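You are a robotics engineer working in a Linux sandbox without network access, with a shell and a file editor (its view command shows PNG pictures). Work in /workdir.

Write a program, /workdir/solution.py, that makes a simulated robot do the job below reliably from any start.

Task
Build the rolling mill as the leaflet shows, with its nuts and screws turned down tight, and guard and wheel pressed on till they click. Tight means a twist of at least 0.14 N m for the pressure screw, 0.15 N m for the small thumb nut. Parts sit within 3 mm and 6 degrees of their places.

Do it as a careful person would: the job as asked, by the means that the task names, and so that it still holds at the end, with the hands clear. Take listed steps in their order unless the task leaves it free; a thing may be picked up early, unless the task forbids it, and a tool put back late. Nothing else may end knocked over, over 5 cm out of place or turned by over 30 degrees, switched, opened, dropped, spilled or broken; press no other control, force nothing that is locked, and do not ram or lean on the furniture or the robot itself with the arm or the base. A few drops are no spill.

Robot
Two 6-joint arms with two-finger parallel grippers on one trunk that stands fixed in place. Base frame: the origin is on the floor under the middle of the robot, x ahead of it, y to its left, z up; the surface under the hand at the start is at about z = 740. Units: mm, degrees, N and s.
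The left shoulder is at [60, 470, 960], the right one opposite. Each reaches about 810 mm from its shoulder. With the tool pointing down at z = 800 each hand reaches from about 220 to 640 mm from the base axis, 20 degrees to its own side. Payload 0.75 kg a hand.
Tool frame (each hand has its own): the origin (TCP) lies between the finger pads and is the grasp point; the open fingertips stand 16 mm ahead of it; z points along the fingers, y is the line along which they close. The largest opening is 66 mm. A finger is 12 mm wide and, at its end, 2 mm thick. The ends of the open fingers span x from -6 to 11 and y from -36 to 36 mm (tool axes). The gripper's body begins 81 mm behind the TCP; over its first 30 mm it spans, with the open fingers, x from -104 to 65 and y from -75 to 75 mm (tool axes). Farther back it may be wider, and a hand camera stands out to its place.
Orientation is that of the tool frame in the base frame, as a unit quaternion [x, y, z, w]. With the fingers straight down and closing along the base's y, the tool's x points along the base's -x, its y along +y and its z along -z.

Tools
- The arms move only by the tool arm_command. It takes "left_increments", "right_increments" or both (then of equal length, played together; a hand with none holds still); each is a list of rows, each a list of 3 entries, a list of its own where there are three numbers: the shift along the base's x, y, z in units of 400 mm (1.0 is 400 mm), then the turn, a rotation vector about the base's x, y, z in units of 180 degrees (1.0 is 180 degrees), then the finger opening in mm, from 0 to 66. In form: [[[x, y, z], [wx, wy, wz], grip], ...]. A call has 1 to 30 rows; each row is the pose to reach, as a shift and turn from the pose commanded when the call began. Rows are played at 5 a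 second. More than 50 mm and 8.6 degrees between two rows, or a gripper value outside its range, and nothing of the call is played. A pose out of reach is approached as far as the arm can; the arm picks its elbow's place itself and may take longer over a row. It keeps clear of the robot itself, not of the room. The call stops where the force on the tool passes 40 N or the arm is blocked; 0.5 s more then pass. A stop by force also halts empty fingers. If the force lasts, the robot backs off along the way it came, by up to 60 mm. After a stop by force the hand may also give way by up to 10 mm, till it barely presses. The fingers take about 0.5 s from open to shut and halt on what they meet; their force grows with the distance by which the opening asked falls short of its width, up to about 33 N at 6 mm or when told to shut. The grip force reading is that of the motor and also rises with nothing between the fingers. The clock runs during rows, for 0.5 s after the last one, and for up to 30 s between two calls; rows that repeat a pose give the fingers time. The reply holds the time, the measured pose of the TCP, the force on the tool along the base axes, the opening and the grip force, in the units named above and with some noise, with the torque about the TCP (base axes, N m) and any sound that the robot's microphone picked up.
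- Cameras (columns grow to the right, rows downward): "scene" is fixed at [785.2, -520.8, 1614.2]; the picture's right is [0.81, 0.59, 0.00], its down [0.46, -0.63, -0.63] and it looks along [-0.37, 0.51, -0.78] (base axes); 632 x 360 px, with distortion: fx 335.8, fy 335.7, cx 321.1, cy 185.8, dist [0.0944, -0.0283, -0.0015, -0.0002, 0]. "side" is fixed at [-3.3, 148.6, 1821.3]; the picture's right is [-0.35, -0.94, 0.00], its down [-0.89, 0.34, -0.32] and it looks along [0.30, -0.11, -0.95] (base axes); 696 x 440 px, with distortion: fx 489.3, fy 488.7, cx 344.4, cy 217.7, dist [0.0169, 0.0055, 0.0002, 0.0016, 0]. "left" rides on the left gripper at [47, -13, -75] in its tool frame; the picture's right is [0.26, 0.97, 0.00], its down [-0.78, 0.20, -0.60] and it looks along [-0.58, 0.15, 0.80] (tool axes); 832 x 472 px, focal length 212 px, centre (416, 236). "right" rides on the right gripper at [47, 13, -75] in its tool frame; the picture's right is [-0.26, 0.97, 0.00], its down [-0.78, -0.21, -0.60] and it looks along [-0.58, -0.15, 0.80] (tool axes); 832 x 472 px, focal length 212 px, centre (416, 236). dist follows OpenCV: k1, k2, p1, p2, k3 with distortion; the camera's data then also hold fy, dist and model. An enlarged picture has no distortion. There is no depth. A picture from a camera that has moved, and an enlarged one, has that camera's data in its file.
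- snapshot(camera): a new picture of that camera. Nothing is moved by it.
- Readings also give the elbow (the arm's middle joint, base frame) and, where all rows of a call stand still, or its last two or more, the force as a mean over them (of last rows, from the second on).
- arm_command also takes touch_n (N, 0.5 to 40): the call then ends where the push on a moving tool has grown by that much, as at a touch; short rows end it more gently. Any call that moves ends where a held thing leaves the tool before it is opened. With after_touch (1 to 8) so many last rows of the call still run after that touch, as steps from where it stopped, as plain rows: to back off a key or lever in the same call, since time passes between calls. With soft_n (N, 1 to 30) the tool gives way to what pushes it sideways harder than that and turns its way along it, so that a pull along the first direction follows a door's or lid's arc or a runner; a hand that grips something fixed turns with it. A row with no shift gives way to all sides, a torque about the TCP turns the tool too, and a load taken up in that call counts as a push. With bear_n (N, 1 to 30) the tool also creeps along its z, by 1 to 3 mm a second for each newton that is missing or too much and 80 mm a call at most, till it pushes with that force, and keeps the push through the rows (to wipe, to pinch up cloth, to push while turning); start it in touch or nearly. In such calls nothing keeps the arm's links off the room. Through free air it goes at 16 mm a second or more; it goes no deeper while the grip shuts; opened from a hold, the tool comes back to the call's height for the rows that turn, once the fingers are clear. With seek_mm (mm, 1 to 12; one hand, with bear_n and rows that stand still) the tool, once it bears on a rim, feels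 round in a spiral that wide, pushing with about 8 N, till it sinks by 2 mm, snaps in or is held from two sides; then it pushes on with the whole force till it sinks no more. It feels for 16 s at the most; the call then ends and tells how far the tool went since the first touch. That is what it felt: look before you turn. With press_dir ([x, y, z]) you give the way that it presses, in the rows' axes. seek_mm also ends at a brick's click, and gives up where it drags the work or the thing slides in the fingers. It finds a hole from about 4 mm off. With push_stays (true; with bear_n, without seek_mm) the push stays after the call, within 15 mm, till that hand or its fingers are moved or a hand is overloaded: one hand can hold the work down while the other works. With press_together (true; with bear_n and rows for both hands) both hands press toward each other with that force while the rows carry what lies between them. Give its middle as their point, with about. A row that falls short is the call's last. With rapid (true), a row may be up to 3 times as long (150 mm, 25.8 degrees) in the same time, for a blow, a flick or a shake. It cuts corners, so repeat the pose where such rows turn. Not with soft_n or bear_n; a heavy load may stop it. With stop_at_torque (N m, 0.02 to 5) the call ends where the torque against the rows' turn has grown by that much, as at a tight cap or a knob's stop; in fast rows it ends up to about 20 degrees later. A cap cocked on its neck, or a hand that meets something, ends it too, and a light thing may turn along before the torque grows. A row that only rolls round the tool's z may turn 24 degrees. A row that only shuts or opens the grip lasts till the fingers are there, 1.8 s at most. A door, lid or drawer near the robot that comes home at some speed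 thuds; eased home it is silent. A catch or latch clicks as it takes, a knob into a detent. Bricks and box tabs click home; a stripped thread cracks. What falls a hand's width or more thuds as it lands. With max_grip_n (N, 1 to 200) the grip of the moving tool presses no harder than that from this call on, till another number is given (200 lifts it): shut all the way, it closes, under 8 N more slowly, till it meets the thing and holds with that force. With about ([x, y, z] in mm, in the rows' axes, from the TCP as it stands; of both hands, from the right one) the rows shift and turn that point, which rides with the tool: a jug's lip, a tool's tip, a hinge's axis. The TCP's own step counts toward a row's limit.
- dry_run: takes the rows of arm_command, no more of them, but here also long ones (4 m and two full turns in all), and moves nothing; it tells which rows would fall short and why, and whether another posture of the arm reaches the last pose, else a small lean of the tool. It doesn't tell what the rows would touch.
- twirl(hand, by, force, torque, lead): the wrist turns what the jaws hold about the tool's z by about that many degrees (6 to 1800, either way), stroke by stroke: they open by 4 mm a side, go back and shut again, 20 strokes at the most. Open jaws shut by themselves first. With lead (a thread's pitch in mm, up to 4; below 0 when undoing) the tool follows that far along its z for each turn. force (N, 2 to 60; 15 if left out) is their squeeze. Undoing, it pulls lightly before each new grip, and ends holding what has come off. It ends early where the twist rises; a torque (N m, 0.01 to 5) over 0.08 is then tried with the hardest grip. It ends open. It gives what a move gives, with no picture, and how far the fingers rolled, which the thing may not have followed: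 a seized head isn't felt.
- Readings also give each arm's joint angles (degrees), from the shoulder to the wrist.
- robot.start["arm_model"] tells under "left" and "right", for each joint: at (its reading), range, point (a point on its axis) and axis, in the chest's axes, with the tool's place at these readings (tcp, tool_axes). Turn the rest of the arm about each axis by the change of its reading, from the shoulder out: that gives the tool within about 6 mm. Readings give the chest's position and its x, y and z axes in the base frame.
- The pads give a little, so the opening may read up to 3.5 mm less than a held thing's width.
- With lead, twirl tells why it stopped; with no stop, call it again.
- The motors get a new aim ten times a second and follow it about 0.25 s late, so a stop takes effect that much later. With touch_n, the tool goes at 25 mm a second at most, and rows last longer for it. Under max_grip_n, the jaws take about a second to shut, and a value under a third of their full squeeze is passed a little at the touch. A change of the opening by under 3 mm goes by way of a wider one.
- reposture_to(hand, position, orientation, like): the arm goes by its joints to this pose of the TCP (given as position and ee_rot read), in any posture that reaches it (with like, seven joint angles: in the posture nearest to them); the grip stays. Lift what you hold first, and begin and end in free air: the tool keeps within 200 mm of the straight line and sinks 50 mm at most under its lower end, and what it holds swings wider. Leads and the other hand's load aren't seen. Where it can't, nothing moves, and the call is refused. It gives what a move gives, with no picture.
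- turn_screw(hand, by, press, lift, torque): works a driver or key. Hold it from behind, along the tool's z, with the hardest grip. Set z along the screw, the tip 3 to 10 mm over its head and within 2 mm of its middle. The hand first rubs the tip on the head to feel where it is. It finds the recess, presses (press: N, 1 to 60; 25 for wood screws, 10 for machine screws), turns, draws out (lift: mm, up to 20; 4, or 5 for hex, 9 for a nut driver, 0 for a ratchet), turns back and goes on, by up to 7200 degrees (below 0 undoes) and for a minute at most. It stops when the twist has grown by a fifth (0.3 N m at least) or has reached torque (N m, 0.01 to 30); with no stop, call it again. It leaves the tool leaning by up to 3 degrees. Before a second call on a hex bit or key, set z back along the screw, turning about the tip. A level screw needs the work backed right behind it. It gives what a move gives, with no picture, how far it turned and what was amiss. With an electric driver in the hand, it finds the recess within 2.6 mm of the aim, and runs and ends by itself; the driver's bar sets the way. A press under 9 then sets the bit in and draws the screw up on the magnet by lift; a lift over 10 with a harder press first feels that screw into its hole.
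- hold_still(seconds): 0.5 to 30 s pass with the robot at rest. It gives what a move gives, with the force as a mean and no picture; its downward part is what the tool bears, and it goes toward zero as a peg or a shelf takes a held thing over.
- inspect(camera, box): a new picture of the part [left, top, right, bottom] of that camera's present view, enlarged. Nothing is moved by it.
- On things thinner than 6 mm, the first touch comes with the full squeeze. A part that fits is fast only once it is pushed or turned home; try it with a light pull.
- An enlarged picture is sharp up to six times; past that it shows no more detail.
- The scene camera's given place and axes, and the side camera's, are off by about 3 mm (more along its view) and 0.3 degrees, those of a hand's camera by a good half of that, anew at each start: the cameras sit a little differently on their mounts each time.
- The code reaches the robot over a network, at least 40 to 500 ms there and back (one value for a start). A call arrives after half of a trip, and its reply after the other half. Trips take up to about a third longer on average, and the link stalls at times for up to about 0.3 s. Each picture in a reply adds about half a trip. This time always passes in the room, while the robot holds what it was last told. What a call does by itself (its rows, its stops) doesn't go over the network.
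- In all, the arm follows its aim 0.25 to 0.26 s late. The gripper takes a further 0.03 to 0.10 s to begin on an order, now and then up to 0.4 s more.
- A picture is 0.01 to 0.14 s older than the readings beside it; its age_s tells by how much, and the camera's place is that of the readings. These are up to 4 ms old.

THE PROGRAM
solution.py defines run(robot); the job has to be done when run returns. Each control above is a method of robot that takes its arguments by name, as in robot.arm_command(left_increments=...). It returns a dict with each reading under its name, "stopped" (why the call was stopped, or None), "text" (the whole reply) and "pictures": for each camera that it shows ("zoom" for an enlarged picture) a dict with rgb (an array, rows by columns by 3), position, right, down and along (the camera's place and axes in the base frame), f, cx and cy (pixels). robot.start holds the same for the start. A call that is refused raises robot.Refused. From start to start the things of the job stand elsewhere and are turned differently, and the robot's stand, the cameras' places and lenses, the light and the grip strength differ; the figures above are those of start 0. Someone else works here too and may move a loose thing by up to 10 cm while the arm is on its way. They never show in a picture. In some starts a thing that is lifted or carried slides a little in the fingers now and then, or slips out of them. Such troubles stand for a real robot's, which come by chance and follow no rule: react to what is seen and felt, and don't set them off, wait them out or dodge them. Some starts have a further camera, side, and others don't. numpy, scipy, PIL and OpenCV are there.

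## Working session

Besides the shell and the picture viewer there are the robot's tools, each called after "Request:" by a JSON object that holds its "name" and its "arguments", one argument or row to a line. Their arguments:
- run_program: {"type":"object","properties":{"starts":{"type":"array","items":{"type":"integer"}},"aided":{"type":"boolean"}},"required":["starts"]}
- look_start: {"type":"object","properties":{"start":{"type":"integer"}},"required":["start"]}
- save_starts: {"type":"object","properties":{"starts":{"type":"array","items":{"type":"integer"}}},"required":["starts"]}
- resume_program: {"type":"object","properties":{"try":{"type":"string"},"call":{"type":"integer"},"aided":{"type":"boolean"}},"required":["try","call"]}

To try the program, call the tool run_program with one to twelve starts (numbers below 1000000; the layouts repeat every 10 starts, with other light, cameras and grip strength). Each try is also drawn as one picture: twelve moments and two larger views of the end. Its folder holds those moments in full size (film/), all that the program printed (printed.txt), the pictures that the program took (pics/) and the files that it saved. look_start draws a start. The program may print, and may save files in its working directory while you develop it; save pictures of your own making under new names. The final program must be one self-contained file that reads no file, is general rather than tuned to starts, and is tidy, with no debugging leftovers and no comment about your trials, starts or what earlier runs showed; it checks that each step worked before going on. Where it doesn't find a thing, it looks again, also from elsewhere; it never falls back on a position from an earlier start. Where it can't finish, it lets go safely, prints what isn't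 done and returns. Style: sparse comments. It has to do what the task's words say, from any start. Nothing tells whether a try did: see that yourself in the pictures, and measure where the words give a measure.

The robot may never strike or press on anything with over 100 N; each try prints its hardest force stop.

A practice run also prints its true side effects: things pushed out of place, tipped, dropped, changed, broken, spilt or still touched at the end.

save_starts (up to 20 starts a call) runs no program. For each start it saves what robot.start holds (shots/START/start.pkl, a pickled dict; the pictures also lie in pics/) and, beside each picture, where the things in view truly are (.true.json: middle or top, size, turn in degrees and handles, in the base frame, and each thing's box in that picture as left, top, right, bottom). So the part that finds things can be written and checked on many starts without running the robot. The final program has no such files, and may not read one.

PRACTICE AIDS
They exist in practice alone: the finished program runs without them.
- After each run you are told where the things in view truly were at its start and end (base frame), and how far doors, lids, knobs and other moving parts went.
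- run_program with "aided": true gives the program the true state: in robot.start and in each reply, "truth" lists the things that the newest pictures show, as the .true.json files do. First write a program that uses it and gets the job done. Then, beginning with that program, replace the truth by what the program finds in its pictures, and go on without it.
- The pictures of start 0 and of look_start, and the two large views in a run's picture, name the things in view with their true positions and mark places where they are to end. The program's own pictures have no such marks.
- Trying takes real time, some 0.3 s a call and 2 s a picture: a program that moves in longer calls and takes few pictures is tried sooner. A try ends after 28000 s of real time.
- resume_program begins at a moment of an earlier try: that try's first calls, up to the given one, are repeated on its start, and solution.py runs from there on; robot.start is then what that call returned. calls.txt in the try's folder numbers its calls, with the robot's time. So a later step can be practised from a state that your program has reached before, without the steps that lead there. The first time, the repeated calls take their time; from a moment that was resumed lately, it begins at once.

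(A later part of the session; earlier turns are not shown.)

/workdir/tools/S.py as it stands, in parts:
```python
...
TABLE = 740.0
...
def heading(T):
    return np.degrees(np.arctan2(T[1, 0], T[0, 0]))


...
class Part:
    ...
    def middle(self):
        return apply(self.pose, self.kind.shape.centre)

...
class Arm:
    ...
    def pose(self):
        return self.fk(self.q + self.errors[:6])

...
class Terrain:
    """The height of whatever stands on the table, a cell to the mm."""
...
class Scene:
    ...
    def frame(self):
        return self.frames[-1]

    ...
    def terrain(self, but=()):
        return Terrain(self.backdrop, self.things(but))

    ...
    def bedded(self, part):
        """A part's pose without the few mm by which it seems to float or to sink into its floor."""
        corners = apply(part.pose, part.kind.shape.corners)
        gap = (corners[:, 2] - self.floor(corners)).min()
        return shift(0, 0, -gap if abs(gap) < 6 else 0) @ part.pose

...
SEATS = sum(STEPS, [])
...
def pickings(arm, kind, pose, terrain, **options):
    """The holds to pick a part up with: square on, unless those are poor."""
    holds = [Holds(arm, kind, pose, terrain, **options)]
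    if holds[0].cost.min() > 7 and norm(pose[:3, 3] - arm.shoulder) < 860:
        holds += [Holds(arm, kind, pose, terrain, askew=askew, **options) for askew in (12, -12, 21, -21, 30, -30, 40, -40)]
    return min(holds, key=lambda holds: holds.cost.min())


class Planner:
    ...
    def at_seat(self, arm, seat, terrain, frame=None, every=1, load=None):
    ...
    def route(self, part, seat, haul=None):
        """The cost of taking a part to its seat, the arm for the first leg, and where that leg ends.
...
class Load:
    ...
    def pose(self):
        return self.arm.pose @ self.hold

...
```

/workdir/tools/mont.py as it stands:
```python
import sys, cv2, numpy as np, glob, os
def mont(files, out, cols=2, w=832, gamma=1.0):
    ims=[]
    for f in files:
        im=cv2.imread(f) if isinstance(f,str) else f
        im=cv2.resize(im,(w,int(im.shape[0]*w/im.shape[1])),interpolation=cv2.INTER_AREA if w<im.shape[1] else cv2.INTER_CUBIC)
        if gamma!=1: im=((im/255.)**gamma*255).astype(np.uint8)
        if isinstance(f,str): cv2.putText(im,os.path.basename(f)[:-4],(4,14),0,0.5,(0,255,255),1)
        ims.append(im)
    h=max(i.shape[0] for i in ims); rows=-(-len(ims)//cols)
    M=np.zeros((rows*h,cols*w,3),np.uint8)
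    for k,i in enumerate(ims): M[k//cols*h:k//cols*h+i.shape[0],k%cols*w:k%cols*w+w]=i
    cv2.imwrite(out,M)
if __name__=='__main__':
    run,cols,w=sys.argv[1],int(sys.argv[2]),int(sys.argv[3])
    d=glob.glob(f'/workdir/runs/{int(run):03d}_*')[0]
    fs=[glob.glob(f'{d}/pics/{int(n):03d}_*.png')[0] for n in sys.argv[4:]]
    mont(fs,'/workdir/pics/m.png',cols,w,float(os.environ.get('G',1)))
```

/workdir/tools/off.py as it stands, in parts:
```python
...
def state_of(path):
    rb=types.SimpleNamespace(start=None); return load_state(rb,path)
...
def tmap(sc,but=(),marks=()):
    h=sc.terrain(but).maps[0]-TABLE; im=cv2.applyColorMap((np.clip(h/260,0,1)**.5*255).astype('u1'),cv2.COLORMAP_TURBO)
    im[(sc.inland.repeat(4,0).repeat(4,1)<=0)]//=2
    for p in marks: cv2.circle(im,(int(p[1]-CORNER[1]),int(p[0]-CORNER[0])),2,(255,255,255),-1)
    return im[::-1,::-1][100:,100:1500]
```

View /workdir/pics/m.png

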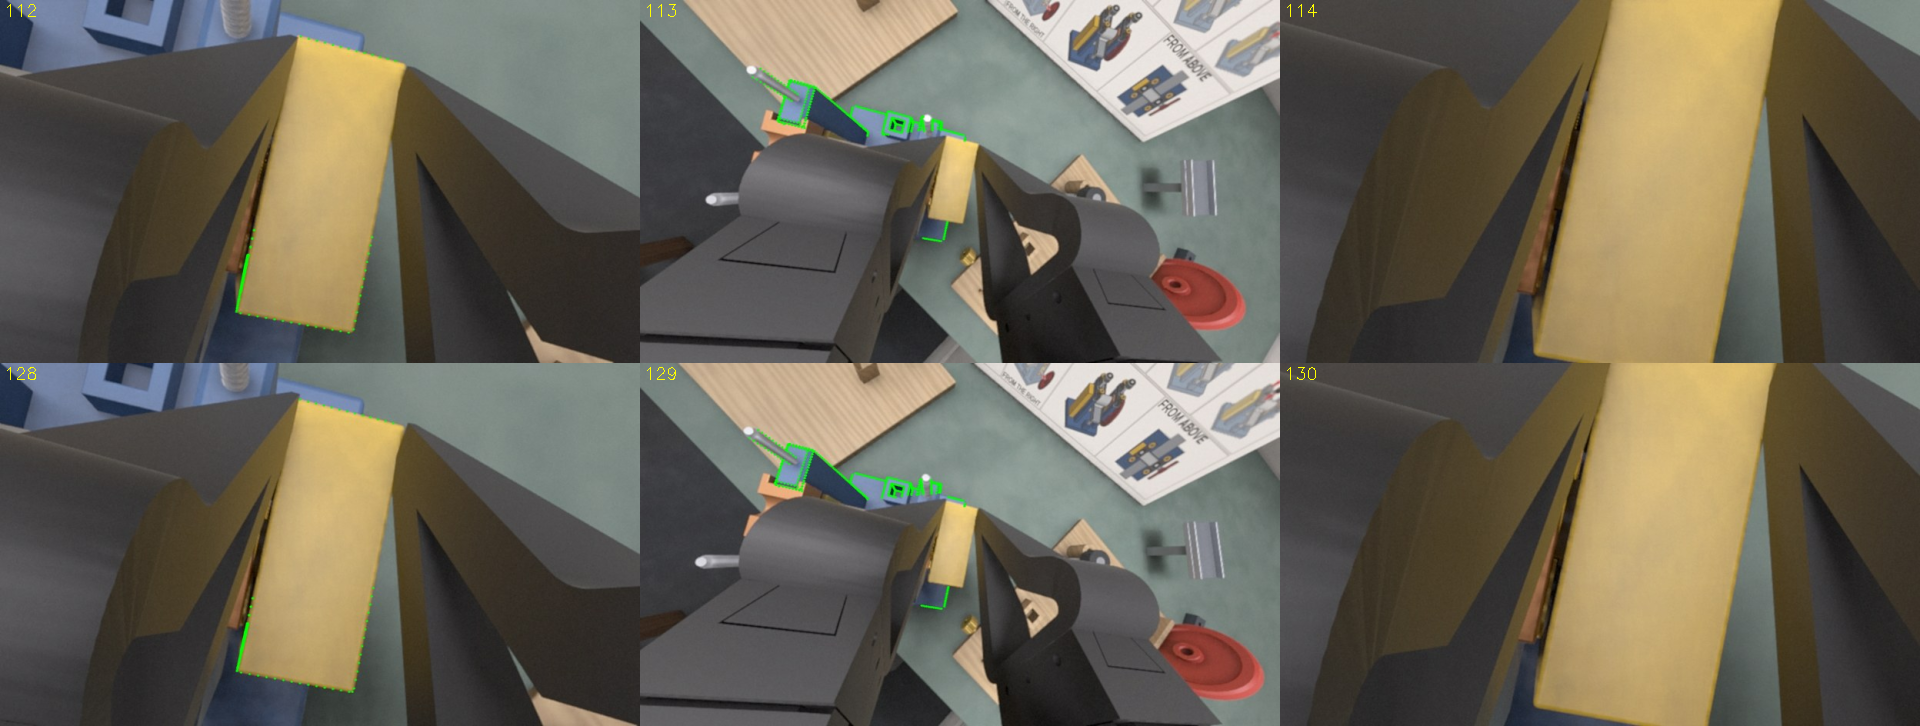

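```bash
cd /workdir; cat src/20_vision.py | sed -n 1,260p; cat src/25_finding.py
```

```text
# ---------------------------------------------------------------- pictures

class View:
    """One picture of a hand camera, or a scaled part of it."""

    def __init__(self, picture, arm):
        self.rgb, self.f = picture['rgb'], picture['f']
        self.centre = np.array([picture['cx'], picture['cy']]) - 0.5
        self.arm, self.fingers = arm, finger_shape(round(arm.gap))
        self.joints = arm.ik(camera_pose(picture) @ inv(arm.given_mount))
        self.tool, self.pose = arm.true_poses(self.joints)
        self.levels = {}

    def local(self, points):
        return (points - self.pose[:3, 3]) @ self.pose[:3, :3]

    def project(self, points):
        local = self.local(points)
        return self.centre + self.f * local[..., :2] / np.maximum(local[..., 2:], 5)

    def scale(self, point):
        """Pixels per mm at that point."""
        return self.f / max(self.local(point)[2], 5)

    def ground(self, pixels, z):
        flat = (np.asarray(pixels, float) - self.centre) / self.f
        rays = flat @ self.pose[:3, :2].T + self.pose[:3, 2]
        return self.pose[:3, 3] + rays * (z - self.pose[2, 3]) / np.minimum(rays[..., 2:], -1e-3)

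    def within(self, pixels, border=3):
        return ((pixels > border) & (pixels < np.array(self.rgb.shape[1::-1]) - border - 1)).all(-1)

    def sees(self, points, others=()):
        seen = self.within(self.project(points)) & (self.local(points)[:, 2] > 25)
        eye = self.pose[:3, 3]
        rays = unit(points - eye)
        for shape, T in [(self.fingers, self.tool), *others]:
            middle = apply(T, shape.centre) - eye
            near = seen & (norm(np.cross(rays, middle), axis=-1) < shape.radius)
            if near.any():
                seen[near] = ~shape.hides(apply(inv(T), points[near]), apply(inv(T), eye))
        return seen

    def edges(self, shape, T, others=()):
        """Visible edge points, their pixels and normals, and the share of edges not hidden."""
        points, along = shape.outline(apply(inv(T), self.pose[:3, 3]))
        points, along = apply(T, points), along @ T[:3, :3].T
        seen = self.sees(points, others)
        points, along = points[seen], along[seen]
        pixels = self.project(points)
        normals = unit(self.project(points + 0.1 * along) - pixels)[:, ::-1] * (1, -1)
        return points, pixels, normals, seen.mean() if len(seen) else 0.0

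    def silhouette(self, *things):
        canvas = np.zeros(self.rgb.shape[:2], 'u1')
        for shape, T in things:
            pixels = np.round(np.clip(self.project(apply(T, shape.corners)), -1e4, 1e4) * 8).astype('i4')
            for solid in np.split(pixels, np.cumsum([len(s) for s in shape.solids[:-1]])):
                cv2.fillConvexPoly(canvas, cv2.convexHull(solid), 1, shift=3)
        return canvas

    def uncovered(self, things=(), margin=0):
        """Where neither the fingers nor those things are in the picture."""
        return grown(self.silhouette((self.fingers, self.tool), *things), margin) == 0

    def aimed(self, point, scale, size):
        """A small view from the same place straight at the point, and a warp of pictures into it."""
        view = copy.copy(self)
        local = self.local(point)
        view.pose, view.f = self.pose @ swing(Z, local), scale * norm(local)
        view.centre, view.rgb = np.full(2, size // 2), np.zeros((size, size, 3), 'u1')
        rays = np.dstack([*(np.mgrid[:size, :size][::-1] - size // 2), np.full((size, size), view.f)])
        source = self.project(apply(view.pose, rays)).astype('f4')
        blur = 0.3 + 0.4 * self.scale(point) / scale
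        return view, lambda image: cv2.remap(cv2.GaussianBlur(image.astype('f4'), (0, 0), blur),
                                             source, None, cv2.INTER_LINEAR)

    def level(self, k):
        """The picture halved k times, and the contrast that its grain alone gives."""
        if k not in self.levels:
            if k:
                image = cv2.pyrDown(self.level(k - 1)[0])
            else:
                image = cv2.GaussianBlur(16 * np.sqrt(self.rgb.astype('f4') + 5), (0, 0), 0.8)
            grain = np.median(norm(image[::3, 2::3] - image[::3, :-2:3], axis=2))
            self.levels[k] = image, 1.5 * grain + 3
        return self.levels[k]

    def steps(self, pixels, normals, reach):
        """Offsets and weights of the strongest contrasts within reach along each normal."""
        k = int(np.clip(np.ceil(np.log2(reach / 10)), 0, 4))
        image, grain = self.level(k)
        count = max(3, int(np.ceil(reach / 2 ** k)))
        line = pixels[:, None] / 2 ** k + np.arange(-count - 2, count + 3)[:, None] * normals[:, None]
        profile = 0
        for aside in (-1.5, 0, 1.5):
            grid = (line + aside * (normals[:, None, ::-1] * (1, -1))).astype('f4')
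            profile = profile + cv2.remap(image, grid, None, cv2.INTER_LINEAR,
                                          borderMode=cv2.BORDER_REPLICATE) / 3
        contrast = norm(profile[:, 2:] - profile[:, :-2], axis=2)
        a, b, c = contrast[:, :-2], contrast[:, 1:-1], contrast[:, 2:]
        peaks = np.where((b > a) & (b >= c), b, 0)
        best = np.argsort(-peaks, 1)[:, :3]
        a, b, c, peaks = (np.take_along_axis(v, best, 1) for v in (a, b, c, peaks))
        offsets = best - count + np.clip(0.5 * (a - c) / (a - 2 * b + c - 1e-6), -0.5, 0.5)
        return offsets * 2 ** k, peaks ** 2 / (peaks ** 2 + grain ** 2)


def camera_pose(picture):
    T = shift(picture['position'])
    axes = np.transpose([picture['right'], picture['down'], picture['along']])
    T[:3, :3] = Rotation.from_matrix(axes).as_matrix()
    return T


ON_TABLE = np.diag([4, 4, 0, 0, 0, 0.1])


class Fit:
    """A pose drawn to the edges in some views; the prior is a weight matrix on the step from it."""

    def __init__(self, shape, start, views, reach=3.0, others=(), prior=None):
        self.pose, self.score, self.seen = start, 0.0, 0.0
        self.weight = np.zeros((6, 6))
        prior = np.zeros((6, 6)) if prior is None else prior
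        damping = np.diag([(shape.radius / 57) ** 2] * 3 + [1] * 3) * 0.02
        for reach in [*np.geomspace(max(reach, 1.0), 1.0, 2 + int(np.log2(max(reach, 1)))), 0.8]:
            rows = [self.measure(shape, view, reach, others) for view in views]
            rows = [row for row in rows if row]
            if not rows:
                self.score = 0.0
                return
            slopes, offsets, strength, finest, seen = (np.concatenate(v) for v in zip(*rows))
            step, home = np.zeros(6), step_between(self.pose, start, shape.centre)
            for width in np.geomspace(reach / 2, reach / 5, 6):
                width = np.maximum(width, finest)[:, None]
                errors = (offsets - (slopes @ step)[:, None]) / width
                weights = strength * np.exp(-errors ** 2 / 2)
                weights /= (weights.sum(1, keepdims=True) + 0.2) * 12 * width ** 2
                self.weight = slopes.T @ (slopes * weights.sum(1, keepdims=True))
                step = np.linalg.solve(self.weight + prior + damping,
                                       slopes.T @ (weights * offsets).sum(1) + prior @ home)
            self.pose = nudged(self.pose, step, shape.centre)
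        self.score = (strength * np.exp(-errors ** 2 / 6)).max(1).mean()
        self.seen = seen.mean()

    def measure(self, shape, view, reach, others):
        points, pixels, normals, seen = view.edges(shape, self.pose, others)
        if len(points) < 15:
            return None
        middle = apply(self.pose, shape.centre)
        scale, local = view.scale(middle), view.local(points)
        offsets, strength = view.steps(pixels, normals, reach * scale)
        depth = local[:, 2:]
        push = np.c_[normals, -(normals * local[:, :2] / depth).sum(1)] @ view.pose[:3, :3].T
        slopes = np.c_[np.radians(np.cross(points - middle, push)), push]
        return slopes, offsets * depth / view.f, strength, np.full(len(points), 0.7 / scale), [seen]


def search(shape, view, mask, blob, attitudes, others=(), keep=3, floor=TABLE):
    """Fits of a shape to a blob of a mask, from those attitudes that cover and match it best."""
    seed = view.ground(np.argwhere(blob).mean(0)[::-1], floor + shape.centre[2])
    small, warp = view.aimed(seed, 28 / shape.radius, 130)
    votes = warp(view.uncovered(others) * (2.0 * mask - 1))
    slants, nudges = slant_maps(warp(view.level(0)[0])), np.mgrid[-3:4, -3:4].reshape(2, -1).T

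    def slid(T, pixels):
        middle = apply(T, shape.centre)
        return shift(small.ground(small.project(middle) + pixels, middle[2]) - middle) @ T

    def cover(T):
        stamp = small.silhouette((shape, T))
        x, y, w, h = cv2.boundingRect(stamp)
        if not w * h:
            return 0.0, T
        covers = cv2.matchTemplate(votes, stamp[y:y + h, x:x + w].astype('f4'), cv2.TM_CCORR)
        _, best, _, at = cv2.minMaxLoc(covers)
        return best, slid(T, np.subtract(at, (x, y)))

    def match(covered, T):
        _, pixels, normals, _ = small.edges(shape, T, others)
        if len(pixels) < 15:
            return 0.0, T
        at = np.clip(np.round(pixels).astype(int) + nudges[:, None], 0, 129)
        slant = np.round(np.arctan2(normals[:, 1], normals[:, 0]) * 8 / np.pi).astype(int) % 8
        matches = slants[slant, at[..., 1], at[..., 0]].mean(1)
        return matches.max() * covered, slid(T, nudges[matches.argmax()])

    def ranked(entries):
        return [T for _, T in sorted(entries, key=lambda entry: -entry[0])]

    poses = [resting(shape, attitude, seed, floor) for attitude in attitudes]
    poses = ranked(cover(slid(T, small.centre - small.project(apply(T, shape.centre)))) for T in poses)
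    poses = ranked(match(*cover(T)) for T in poses[:14 * keep])
    return [Fit(shape, T, [view], shape.radius / 9, others) for T in poses[:keep]]


def resting(shape, attitude, spot, floor=TABLE):
    about = attitude @ shift(-shape.centre)
    return shift(spot[0], spot[1], floor - apply(about, shape.corners)[:, 2].min()) @ about


def slant_maps(image):
    """For eight edge slants, how much each pixel lies on such an edge."""
    gx, gy = cv2.Sobel(image, -1, 1, 0) / 4, cv2.Sobel(image, -1, 0, 1) / 4
    maps = []
    for a in np.arange(8) * np.pi / 8:
        across = norm(gx * np.cos(a) + gy * np.sin(a), axis=2)
        contrast = np.maximum(across - norm(gy * np.cos(a) - gx * np.sin(a), axis=2), 0)
        maps.append(cv2.GaussianBlur((contrast / (contrast + 12)).astype('f4'), (0, 0), 0.7))
    return np.array(maps)


def blobs(mask, least):
    count, labels, stats, _ = cv2.connectedComponentsWithStats(mask.astype('u1'))
    order = sorted(range(1, count), key=lambda k: -stats[k, cv2.CC_STAT_AREA])
    return [labels == k for k in order if stats[k, cv2.CC_STAT_AREA] >= least]



# Log red over green and log green over blue, taken from the table's.
HUES = {'table': [(0, 0), (-0.03, 0.02)],
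        'wood': [(0.3, 0.18), (0.34, 0.26), (0.39, 0.38), (0.45, 0.5), (0.2, 0.12), (0.22, 0.04)],
        'copper': [(0.47, 0.32), (0.56, 0.38), (0.66, 0.5), (0.8, 0.72)],
        'brass': [(0.11, 0.3), (0.22, 0.45), (0.33, 0.62), (0.45, 0.85), (0.4, 1.3)],
        'red': [(0.6, 0.08), (0.8, 0.15), (1.2, 0.3)],
        'grey': [(0.08, -0.15), (0.12, -0.09)],
        'blue': [(-0.08, -0.3), (-0.25, -0.6)]}


def hue_table():
    cells = np.dstack(np.mgrid[-128:128, -128:128]) / 80
    return np.argmin([norm(cells[:, :, None] - hues, axis=3).min(2) for hues in HUES.values()], 0)


HUE_TABLE = hue_table()


def hues(view, blur):
    red, green, blue = np.moveaxis(np.log(cv2.GaussianBlur(view.rgb.astype('f4'), (0, 0), blur) + 6), -1, 0)
    return np.dstack([red - green, green - blue])


def colours(view):
    """A mask for each of the colours of HUES."""
    cells = (hues(view, 0.7 + view.f / 1500) - view.arm.table_hue) * 80 + 128.5
    labels = HUE_TABLE[tuple(np.moveaxis(np.clip(cells, 0, 255).astype(int), -1, 0))]
    masks = {name: (labels == k).astype('u1') for k, name in enumerate(HUES)}
    light = cv2.GaussianBlur(view.rgb[..., 1], (0, 0), 1)
    usual = np.median(np.append(light[labels < 2], 100))
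    masks['dark'] = masks['grey'] & (light < 0.85 * usual)
    return masks


def grown(mask, pixels):
    """Dilated by so many pixels, or eroded for a number below 0."""
    disc = cv2.getStructuringElement(cv2.MORPH_ELLIPSE, (2 * int(abs(pixels) + 0.5) + 1,) * 2)
    return (cv2.dilate if pixels > 0 else cv2.erode)(mask.astype('u1'), disc)


# ---------------------------------------------------------------- telling parts apart

class Part:
    """pose is in the base frame while the part lies loose; seat, on the frame, once it is fitted."""

    def __init__(self, kind, pose, quality, view):
        self.kind, self.pose, self.quality, self.seat, self.examined = kind, pose, quality, None, False
        ray = self.middle - view.pose[:3, 3]
        self.spread = (0.014 * norm(ray)) ** 2 * np.eye(3) + 0.04 ** 2 * np.outer(ray, ray)
        self.view = view  # DEV

    @property
    def thing(self):
        return self.kind.shape, self.pose

    @property
    def middle(self):
        return apply(self.pose, self.kind.shape.centre)

    def correct(self, offset, spread):
        gain = self.spread @ np.linalg.inv(self.spread + spread)
        self.pose, self.spread = shift(gain @ offset) @ self.pose, self.spread - gain @ self.spread

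    def ground(self):
        """Draws the estimate along its line of sight to about the table's height."""
        lowest = apply(self.pose, self.kind.shape.corners)[:, 2].min()
        self.correct(Z * (TABLE + 6 - lowest), np.diag([1e6, 1e6, 36]))

    def same_as(self, other):
        gap = other.middle - self.middle
        spread = self.spread + other.spread + (self.kind.shape.radius / 8) ** 2 * np.eye(3)
        return self.kind.colour == other.kind.colour and gap @ np.linalg.solve(spread, gap) < 11


def likeness(kind, fit, view, mask, others):
    """0 to 1: the edges match, the colour fills the outline, and it stops there."""
    if not fit.score or apply(fit.pose, kind.shape.corners)[:, 2].min() < TABLE - 14:
        return 0.0
    scale = view.scale(apply(fit.pose, kind.shape.centre))
    body = view.silhouette((kind.shape, fit.pose))
    free = view.uncovered(others)
    inside = (body > 0) & free
    around = (grown(body, 3.5 * scale) > grown(body, scale)) & free
    if not inside.any() or not around.any():
        return 0.0
    fit.info = (fit.score, mask[inside].mean(), mask[around].mean(), fit.seen)  # DEV
    return fit.score * np.sqrt(mask[inside].mean()) * (1 - mask[around].mean()) * min(fit.seen / 0.85, 1)


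def blob_area(view, blob):
    return blob.sum() / view.scale(view.ground(np.argwhere(blob).mean(0)[::-1], TABLE + 15)) ** 2


def part_sized(view, blob, masks):
    if not 90 < blob_area(view, blob) < 14000 or not grown(blob, -1).any():
        return False
    return (masks['table'] | masks['wood'])[grown(blob, 4) > grown(blob, 1)].mean() > 0.25


def recognise(view, mask, blob, kinds, others):
    """The part that accounts best for a blob: lying flat or, failing that, leaning on something."""
    kinds = [kind for kind in kinds if blob_area(view, blob) > 0.25 * kind.shape.radius ** 2]
    found = []
    for leaning in (False, True):
        for kind in kinds:
            for fit in search(kind.shape, view, mask, blob, kind.attitudes(leaning), others, 3, TABLE + 5):
                share = view.silhouette((kind.shape, fit.pose))[blob].mean()
                found.append((likeness(kind, fit, view, mask, others), share ** 0.3, kind, fit))
        quality, _, kind, fit = max(found, key=lambda f: f[0] * f[1], default=(0, 0, None, None))
        if not 0.25 < quality < 0.58:
            break
    log('  rec', leaning, [(f[2].name[:6], round(float(f[0]), 2)) for f in sorted(found, key=lambda f: -f[0] * f[1])[:5]], np.array(getattr(fit, 'info', 0)))  # DEV
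    return Part(kind, fit.pose, quality, view) if quality > 0.4 else None


def roller_kind(view, pose):
    """The two rollers differ only by the long one's end; None where that is out of sight."""
    points = apply(pose, grid((66, 84), 1, 1, 2))
    if view.sees(points).mean() < 0.6:
        return None
    columns, rows = np.round(view.project(points[view.sees(points)])).astype(int).T
    return LONG if colours(view)['grey'][rows, columns].mean() > 0.5 else SHORT


def carried_over(mask, view, zoom):
    """A mask of a whole view, as it lies in an enlarged part of it."""
    factor = zoom.f / view.f
    warp = np.c_[factor * np.eye(2), zoom.centre - factor * view.centre]
    return cv2.warpAffine(mask.astype('u1'), warp, zoom.rgb.shape[1::-1]) > 0
```

```bash
cd /workdir; G=creep tools/P 36 31 1034 1062; echo ======; G=creep tools/P 36 39 990 1024; ls runs/036_start31/ | head -20; ls runs/036_start31/film
```

```text
route yoke 16.95 right [498. -525.25 786.] 1483.70
 examine yoke 0.84 [0.89 0.9 0. 1.] [-0.7 0.69 0.02 0.8 -0.27 1.3]
 [o210] spot grey [268.4 -193.22 750.] None
 spot grey [564.09 -228.11 750.] ('yoke', (0.4401420145416897), ([578.76, -204.69, 758.49]))
 spot grey [532.28 -279.68 750.] None
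 spot dark [265.1 -175.95 750.] None
 spot dark [564.09 -228.11 750.] ('yoke', (0.4386291308897673), ([577.62, -208.79, 755.2]))
 spot dark [530.81 -282.11 750.] ('yoke', (0.40920582393863786), ([537.1 , -281.19, 752.64]))
 spot brass [312.58 -161.8 750.] ('nut', (0.7462678135863293), ([307.01, -162.33, 751.95]))
pick right yoke [426.61 -149.22 756.7] cost 0.17 2.27 0.91 tilt 40.55 open 32.00 20 askew 0
 gap 19.20 [9.1 4.4 2.7]
STOP right 1518.00 stopped in row 12 (right hand): the arm was blocked; the commanded pose is now the measured one [-9.1 4.5 -4.2]
TROUBLE the right arm met something on its way
 settle [-0.95 -1.79 0.06 6.21 -1.68 11.9] [-1.11 -1.2 0.34 3.28 -1.97 9.62] 1521.50
 held yoke 0.74 0.58 [0.34 3.1 0.35 -0.51 -0.11 1.35] 19.20
 [o211]======
set down guard [-0.22 -0.17 0.11 -0.37 -0.08 1.37] [-2.6 1. 9.7]
 examine guard 0.92 [0.95 0.95 0. 1.] [0.3 -0.08 0.1 -3.37 0.7 -0.74]
 [o196]route yoke 13.61 right [498. -542.75 786.] 930.50
 examine yoke 0.52 [0.6 0.85 0.07 1.] [-3.45 -3.03 -0.87 2.94 1.84 -5.14]
 [o197] spot grey [327.45 -269.64 750.] ('yoke', (0.4470334007779837), ([344.76, -259.63, 763.28]))
 spot grey [331.32 -294.57 750.] None
 spot brass [524.01 -382.12 750.] ('nut', (0.5783692079125697), ([527.99, -373.98, 748.89]))
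 spot brass [373.12 -296.26 750.] ('nut', (0.6520303312532512), ([369.64, -284.26, 748.7]))
pick right yoke [482.16 -313. 750.73] cost 1.32 0.93 0.25 tilt 44.21 open 32.00 20 askew 0
 gap 19.60 [-10.3 -2.3 6.5]
STOP right 1518.00 stopped in row 7 (right hand): the arm was blocked; the commanded pose is now the measured one [8.7 -2.1 -1.]
TROUBLE the right arm met something on its way
 settle [-0.28 -1.74 0.28 3.49 0.13 9.76] [-0.73 -1.3 0.41 2.5 -1.11 9.08] 1521.40
 held yoke 0.82 0.62 [-1.31 -3.22 0.37 3.69 0.66 -2.42] 19.60
 [o198]set down yoke [-0. -0.09 -0.14 0.38 0.63 -1.02] [-16.2 -2.7 5.1]
 examine yoke 0.60 [0.89 0.89 0.28 1.] [0.28 0.65 -0.66 0.12 0.25 -0.34]
 [o199]route yoke 2.26 right seat 1539.90
STOP right 1548.90 stopped in row 11 (right hand): the force on the tool passed its limit at 40 N (the readings are from after the stop); the commande
TROUBLE the right arm met something on its way
calls.txt
end.pkl
film
film.png
hauled.pkl
log.txt
o001.jpg
o002.jpg
o003.jpg
o004.jpg
o005.jpg
o006.jpg
o007.jpg
o008.jpg
o009.jpg
o010.jpg
o011.jpg
o012.jpg
o013.jpg
o014.jpg
00_0s.png
01_86s.png
02_136s.png
03_274s.png
04_531s.png
05_726s.png
06_991s.png
07_1219s.png
08_1667s.png
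09_2279s.png
10_2530s.png
11_2877s.png
```

```bash
cd /workdir; cat tools/tr.py; python3 tools/tr.py 36:31 1505 1522; cat tools/off.py | head -70
```

```text
import sys,pickle,glob,numpy as np
np.set_printoptions(linewidth=200,suppress=True,precision=2)
d=glob.glob(f'/workdir/runs/{int(sys.argv[1].split(":")[0]):03d}_start{sys.argv[1].split(":")[1] if ":" in sys.argv[1] else "*"}')[0]
for name,t,n,q,aim,want,slack,F,gap in pickle.load(open(d+'/trace.pkl','rb')):
    if float(sys.argv[2])<=t<=float(sys.argv[3]): print(name[0],t,n,'q',q,'q-aim',q-aim,F,gap)
r 1505.2 2 q [29.29 55.09 65.26 35.49 85.83 50.16] q-aim [-0.31  1.77 -0.89 -0.09  0.6   0.24] [8.2 2.9 0.9] 31.8
r 1506.4 2 q [29.72 54.98 66.69 35.81 84.09 49.51] q-aim [-0.31  1.7  -0.37  0.02  0.03 -0.17] [ 7.   2.9 -0.2] 31.8
r 1507.6 2 q [30.13 55.15 66.81 36.02 83.53 49.46] q-aim [-0.33  1.79 -0.9   0.02  0.43 -0.25] [7.3 3.5 1.8] 31.8
r 1508.8 1 q [30.18 55.1  67.11 36.14 83.29 49.21] q-aim [-0.27  1.73 -0.61  0.13  0.19 -0.5 ] [9.1 4.4 2.7] 19.2
r 1510.6 5 q [30.18 50.17 68.05 35.72 86.27 51.87] q-aim [-0.27  3.87 -0.19  0.18 -0.61 -0.47] [16.8 10.1 -8.5] 19.2
r 1514.8 17 q [ -5.54  42.45  74.6   39.3   90.22 -58.75] q-aim [ 0.41  3.9  -0.83 -1.06 -0.06  0.88] [19.9 -2.1 -7.7] 19.2
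r 1518.0 16 q [ -24.47   41.53   81.17   42.54   86.36 -130.91] q-aim [ 3.17 -7.23  1.21 -1.43  4.4   4.8 ] [-9.1  4.5 -4.2] 19.2
r 1520.4 8 q [ -24.31   36.46   78.85   42.32   90.29 -127.25] q-aim [ 0.16  1.77 -0.45  0.05 -0.16  0.09] [  0.9   0.9 -10. ] 19.2
"""offline access to a run's pictures with its calibration"""
import os,sys,pickle,glob,json,types
os.chdir('/workdir/tools')
from S import *
import S
from mont import mont
S.log=lambda *a:None
def rundirs(run): return sorted(glob.glob(f'/workdir/runs/{int(run):03d}_start*'),key=lambda d:int(d.split('start')[-1]))
def picture(f):
    p=json.load(open(f[:-4]+'.json')); p['rgb']=cv2.imread(f)[:,:,::-1].copy(); return p
def arms_of(d):
    c=pickle.load(open(d+'/cal.pkl','rb')); rb=types.SimpleNamespace(start=pickle.load(open('/workdir/shots/0/start.pkl','rb')))
    sc=Scene(rb)
    for a,e,m in zip(sc.arms,c['errors'],c['mount']): a.errors=e; a.given_mount=m; a.gap=66
    sc.frames=[c['frame']]
    if '/015_' in d:
        sc.sightings=[(s[0],0,*s[2:]) for s in c['sight']]; sc.adjust(); sc.adjust()
    return sc,c
def overlay(view,things,gamma=.8,others=(),k=1):
    im=((view.rgb[:,:,::-1]/255.)**gamma*255).astype('u1').copy(); im=cv2.resize(im,None,fx=k,fy=k,interpolation=cv2.INTER_CUBIC)
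    for sh,T in things:
        for x,y in (view.edges(sh,T,[o for o in others if o[1] is not T])[1]+.5)*k-.5: cv2.circle(im,(int(x*16),int(y*16)),13,(0,255,0),-1,cv2.LINE_AA,4)
    return im
def truth(n):
    o={}
    for f in glob.glob(f'/workdir/shots/{n%10}/pics/*.true.json'):
        j=json.load(open(f)); j=j['things'] if isinstance(j,dict) and 'things' in j else j
        for t in j: o[(t['name'],tuple(t['centre']))]=t
    return list(o.values())
def view_of(run,n,arm):
    return View(picture(glob.glob(f'{rundirs(run)[0]}/pics/{n:03d}_*.png')[0]),arm)
def tri(*obs):
    A=np.zeros((3,3)); b=np.zeros(3)
    for v,uv in obs:
        d=unit(v.ground(uv,0)-v.pose[:3,3]); M=np.eye(3)-np.outer(d,d); A+=M; b+=M@v.pose[:3,3]
    return np.linalg.solve(A,b)
def scene_of(n):
    sc,c=arms_of(rundirs(15)[n]); s=pickle.load(open(f'/workdir/tools/scene{n}.pkl','rb'))
    v=types.SimpleNamespace(pose=shift(400,0,1050))
    sc.parts=[Part(KINDS[k],T,q,v) for k,T,q in s['parts']]; sc.boards=[(BOARDS[k],T) for k,T in s['boards']]; sc.backdrop,sc.inland=s['backdrop'],s['inland']; sc.missing(); return sc
def state_of(path):
    rb=types.SimpleNamespace(start=None); return load_state(rb,path)
def surveyed(n): return state_of(f'/workdir/runs/020_start{20+n}/surveyed.pkl')
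def tmap(sc,but=(),marks=()):
    h=sc.terrain(but).maps[0]-TABLE; im=cv2.applyColorMap((np.clip(h/260,0,1)**.5*255).astype('u1'),cv2.COLORMAP_TURBO)
    im[(sc.inland.repeat(4,0).repeat(4,1)<=0)]//=2
    for p in marks: cv2.circle(im,(int(p[1]-CORNER[1]),int(p[0]-CORNER[0])),2,(255,255,255),-1)
    return im[::-1,::-1][100:,100:1500]
```

```bash
cd /workdir; ls shots/ | tr '\n' ' '; ls shots/1/pics; cat > /tmp/a.py <<'E'
import cv2,numpy as np,glob
ims=[]
for n in (1,9,0,4):
    for cam in ('scene','side'):
        f=glob.glob(f'/workdir/shots/{n}/pics/*_{cam}.png')
        im=cv2.imread(f[0]) if f else np.zeros((360,632,3),'u1')
        im=cv2.resize(im,(640,380)); cv2.putText(im,f'{n} {cam}',(5,20),0,.7,(0,255,255),2); ims.append(im)
cv2.imwrite('/workdir/pics/m.png',np.vstack([np.hstack(ims[i:i+2]) for i in range(0,6,2)]))
E
python3 /tmp/a.py
```

```text
0 1 10 11 12 13 14 15 16 17 18 19 2 3 4 5 6 7 8 9 000_left.json
000_left.png
000_left.true.json
000_right.json
000_right.png
000_right.true.json
000_scene.json
000_scene.png
000_scene.true.json
000_side.json
000_side.png
000_side.true.json
```

View /workdir/pics/m.png

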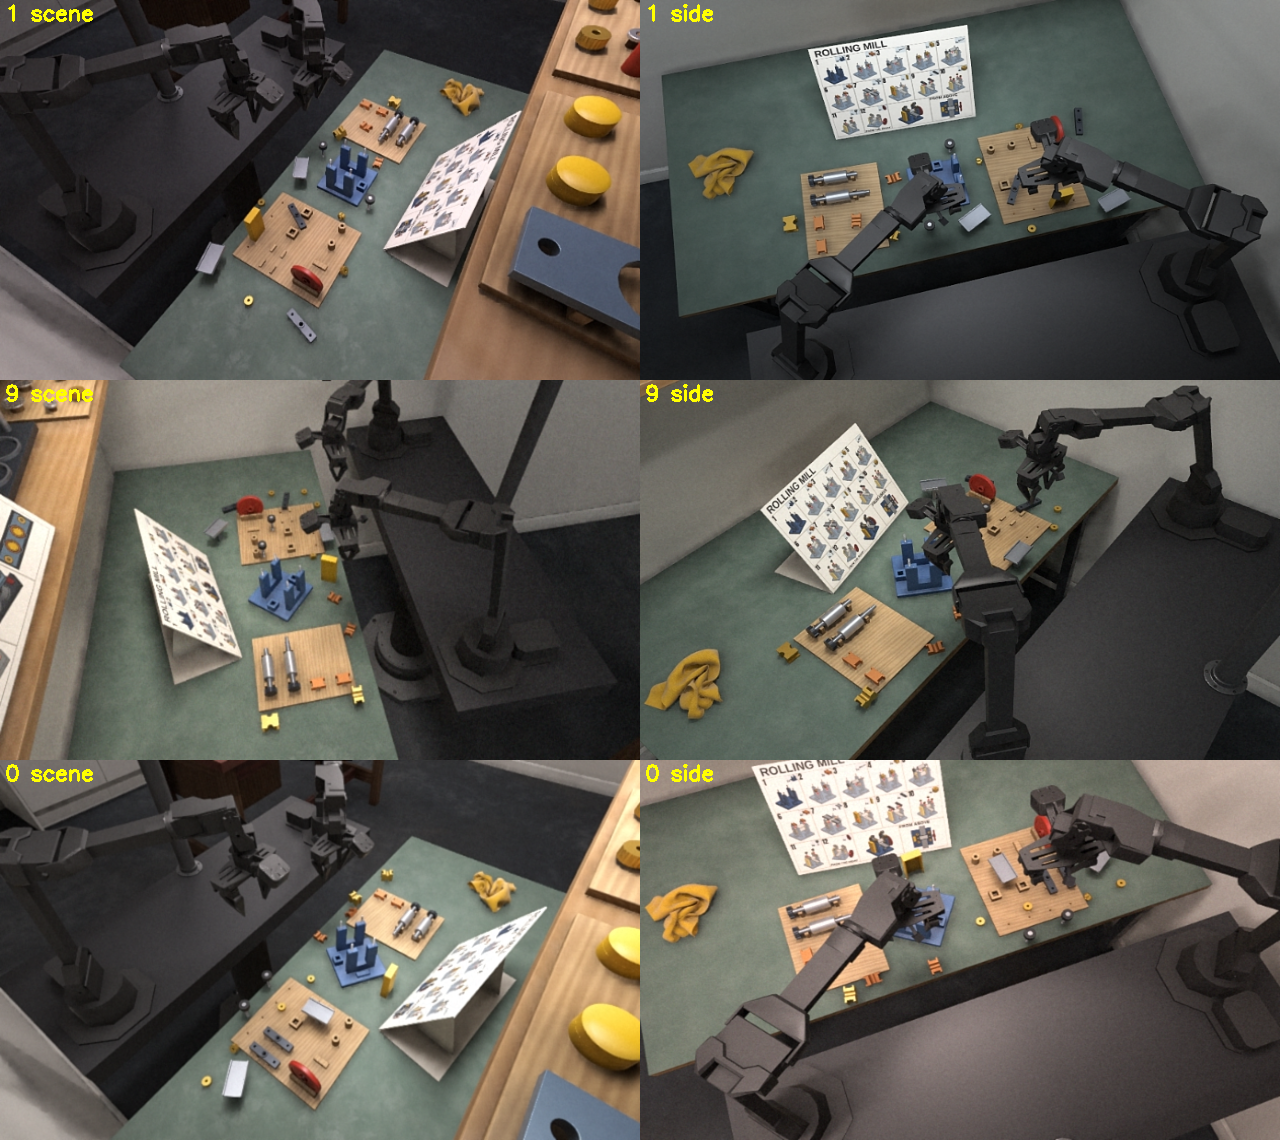

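```bash
cd /workdir; cat > tools/why.py <<'E'
"""why.py RUN_start/state [kind] : pick and route costs of the loose parts"""
from off import *
import time
f=state_of(f'/workdir/runs/{sys.argv[1]}.pkl'); sc=f.scene; marks=[]
print('frame',sc.frame[:2,3].round(),round(heading(sc.frame)))
for p in sc.parts:
    if p.seat is not None or (len(sys.argv)>2 and sys.argv[2] not in p.kind.name): continue
    t=sc.terrain([p]); bare=Terrain(sc.backdrop*0+TABLE,[]); pose=sc.bedded(p)
    seat=next((s for s in SEATS if s.kind is p.kind and s not in f.fitted),None)
    t0=time.time(); r=f.planner.route(p,seat) if seat else (0,None,None)
    print(p.kind.name[:8],p.middle.round(),'q%.2f'%p.quality,'up',p.pose[2,:3].round(1),'pick',[round(float(pickings(a,p.kind,pose,t).cost.min()),1) for a in sc.arms],
      'bare',[round(float(pickings(a,p.kind,pose,bare).cost.min()),1) for a in sc.arms],'seat',seat and [round(float(f.planner.at_seat(a,seat,t).cost.min()),1) for a in sc.arms],'route %.1f'%r[0],r[1] and r[1].name,r[2] is seat or r[2] is not None and r[2][:3,3].round(),'%.1fs'%(time.time()-t0))
    if r[0]==np.inf: marks.append(p.middle)
cv2.imwrite('/workdir/pics/m.png',tmap(sc,marks=marks))
E
cd tools; for s in 30 31 39; do python3 why.py 036_start$s/end; cp ../pics/m.png ../pics/m$s.png; done; python3 -c "
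import cv2,numpy as np
cv2.imwrite('/workdir/pics/m.png',np.vstack([cv2.imread(f'/workdir/pics/m{s}.png')[100:700,100:1400] for s in (30,31,39)]))"
```

```text
frame [357.  26.] 102
feed tab [ 409. -485.  756.] q0.62 up [-1.   0.   0.3] pick [inf, 0.0] bare [inf, 0.0] seat [1.6, inf] route inf left True 0.9s
nut [ 367. -345.  756.] q0.80 up [0.  0.8 0.6] pick [inf, 0.0] bare [inf, 0.0] seat [0.0, inf] route 22.3 right [ 318. -150.  740.] 1.6s
frame [363.  16.] -103
guard [525.  76. 790.] q0.81 up [ 0. -0.  1.] pick [0.0, 2.5] bare [0.0, 0.4] seat [0.0, inf] route 1.7 left True 0.7s
yoke [ 498. -534.  746.] q0.87 up [-0.  0.  1.] pick [inf, 0.0] bare [inf, 0.0] seat [0.0, 3.0] route 25.2 right [ 502. -394.  786.] 1.0s
nut [ 621. -224.  758.] q0.84 up [-0.   0.8  0.6] pick [inf, 0.0] bare [inf, 0.0] seat [0.1, inf] route inf left True 1.2s
nut [543. -61. 755.] q0.69 up [ 0.1  1.  -0. ] pick [inf, 1.6] bare [3.3, 1.6] seat [0.1, inf] route inf left True 1.1s
frame [425. 130.] 127
feed tab [ 735. -174.  776.] q0.79 up [-0. -0.  1.] pick [inf, 0.5] bare [inf, 0.5] seat [0.0, inf] route inf left True 0.9s
guard [494. 546. 791.] q0.92 up [-0.  0.  1.] pick [0.0, inf] bare [0.0, inf] seat [inf, inf] route inf left True 1.4s
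yoke [ 672. -325.  754.] q0.75 up [-0. -0.  1.] pick [inf, 0.0] bare [inf, 0.0] seat [0.1, 0.3] route 13.7 right [ 494. -382.  786.] 0.9s
yoke [ 498. -533.  785.] q0.60 up [ 0. -1.  0.] pick [inf, 0.0] bare [inf, 0.0] seat [0.1, 0.3] route 2.5 right True 0.4s
```

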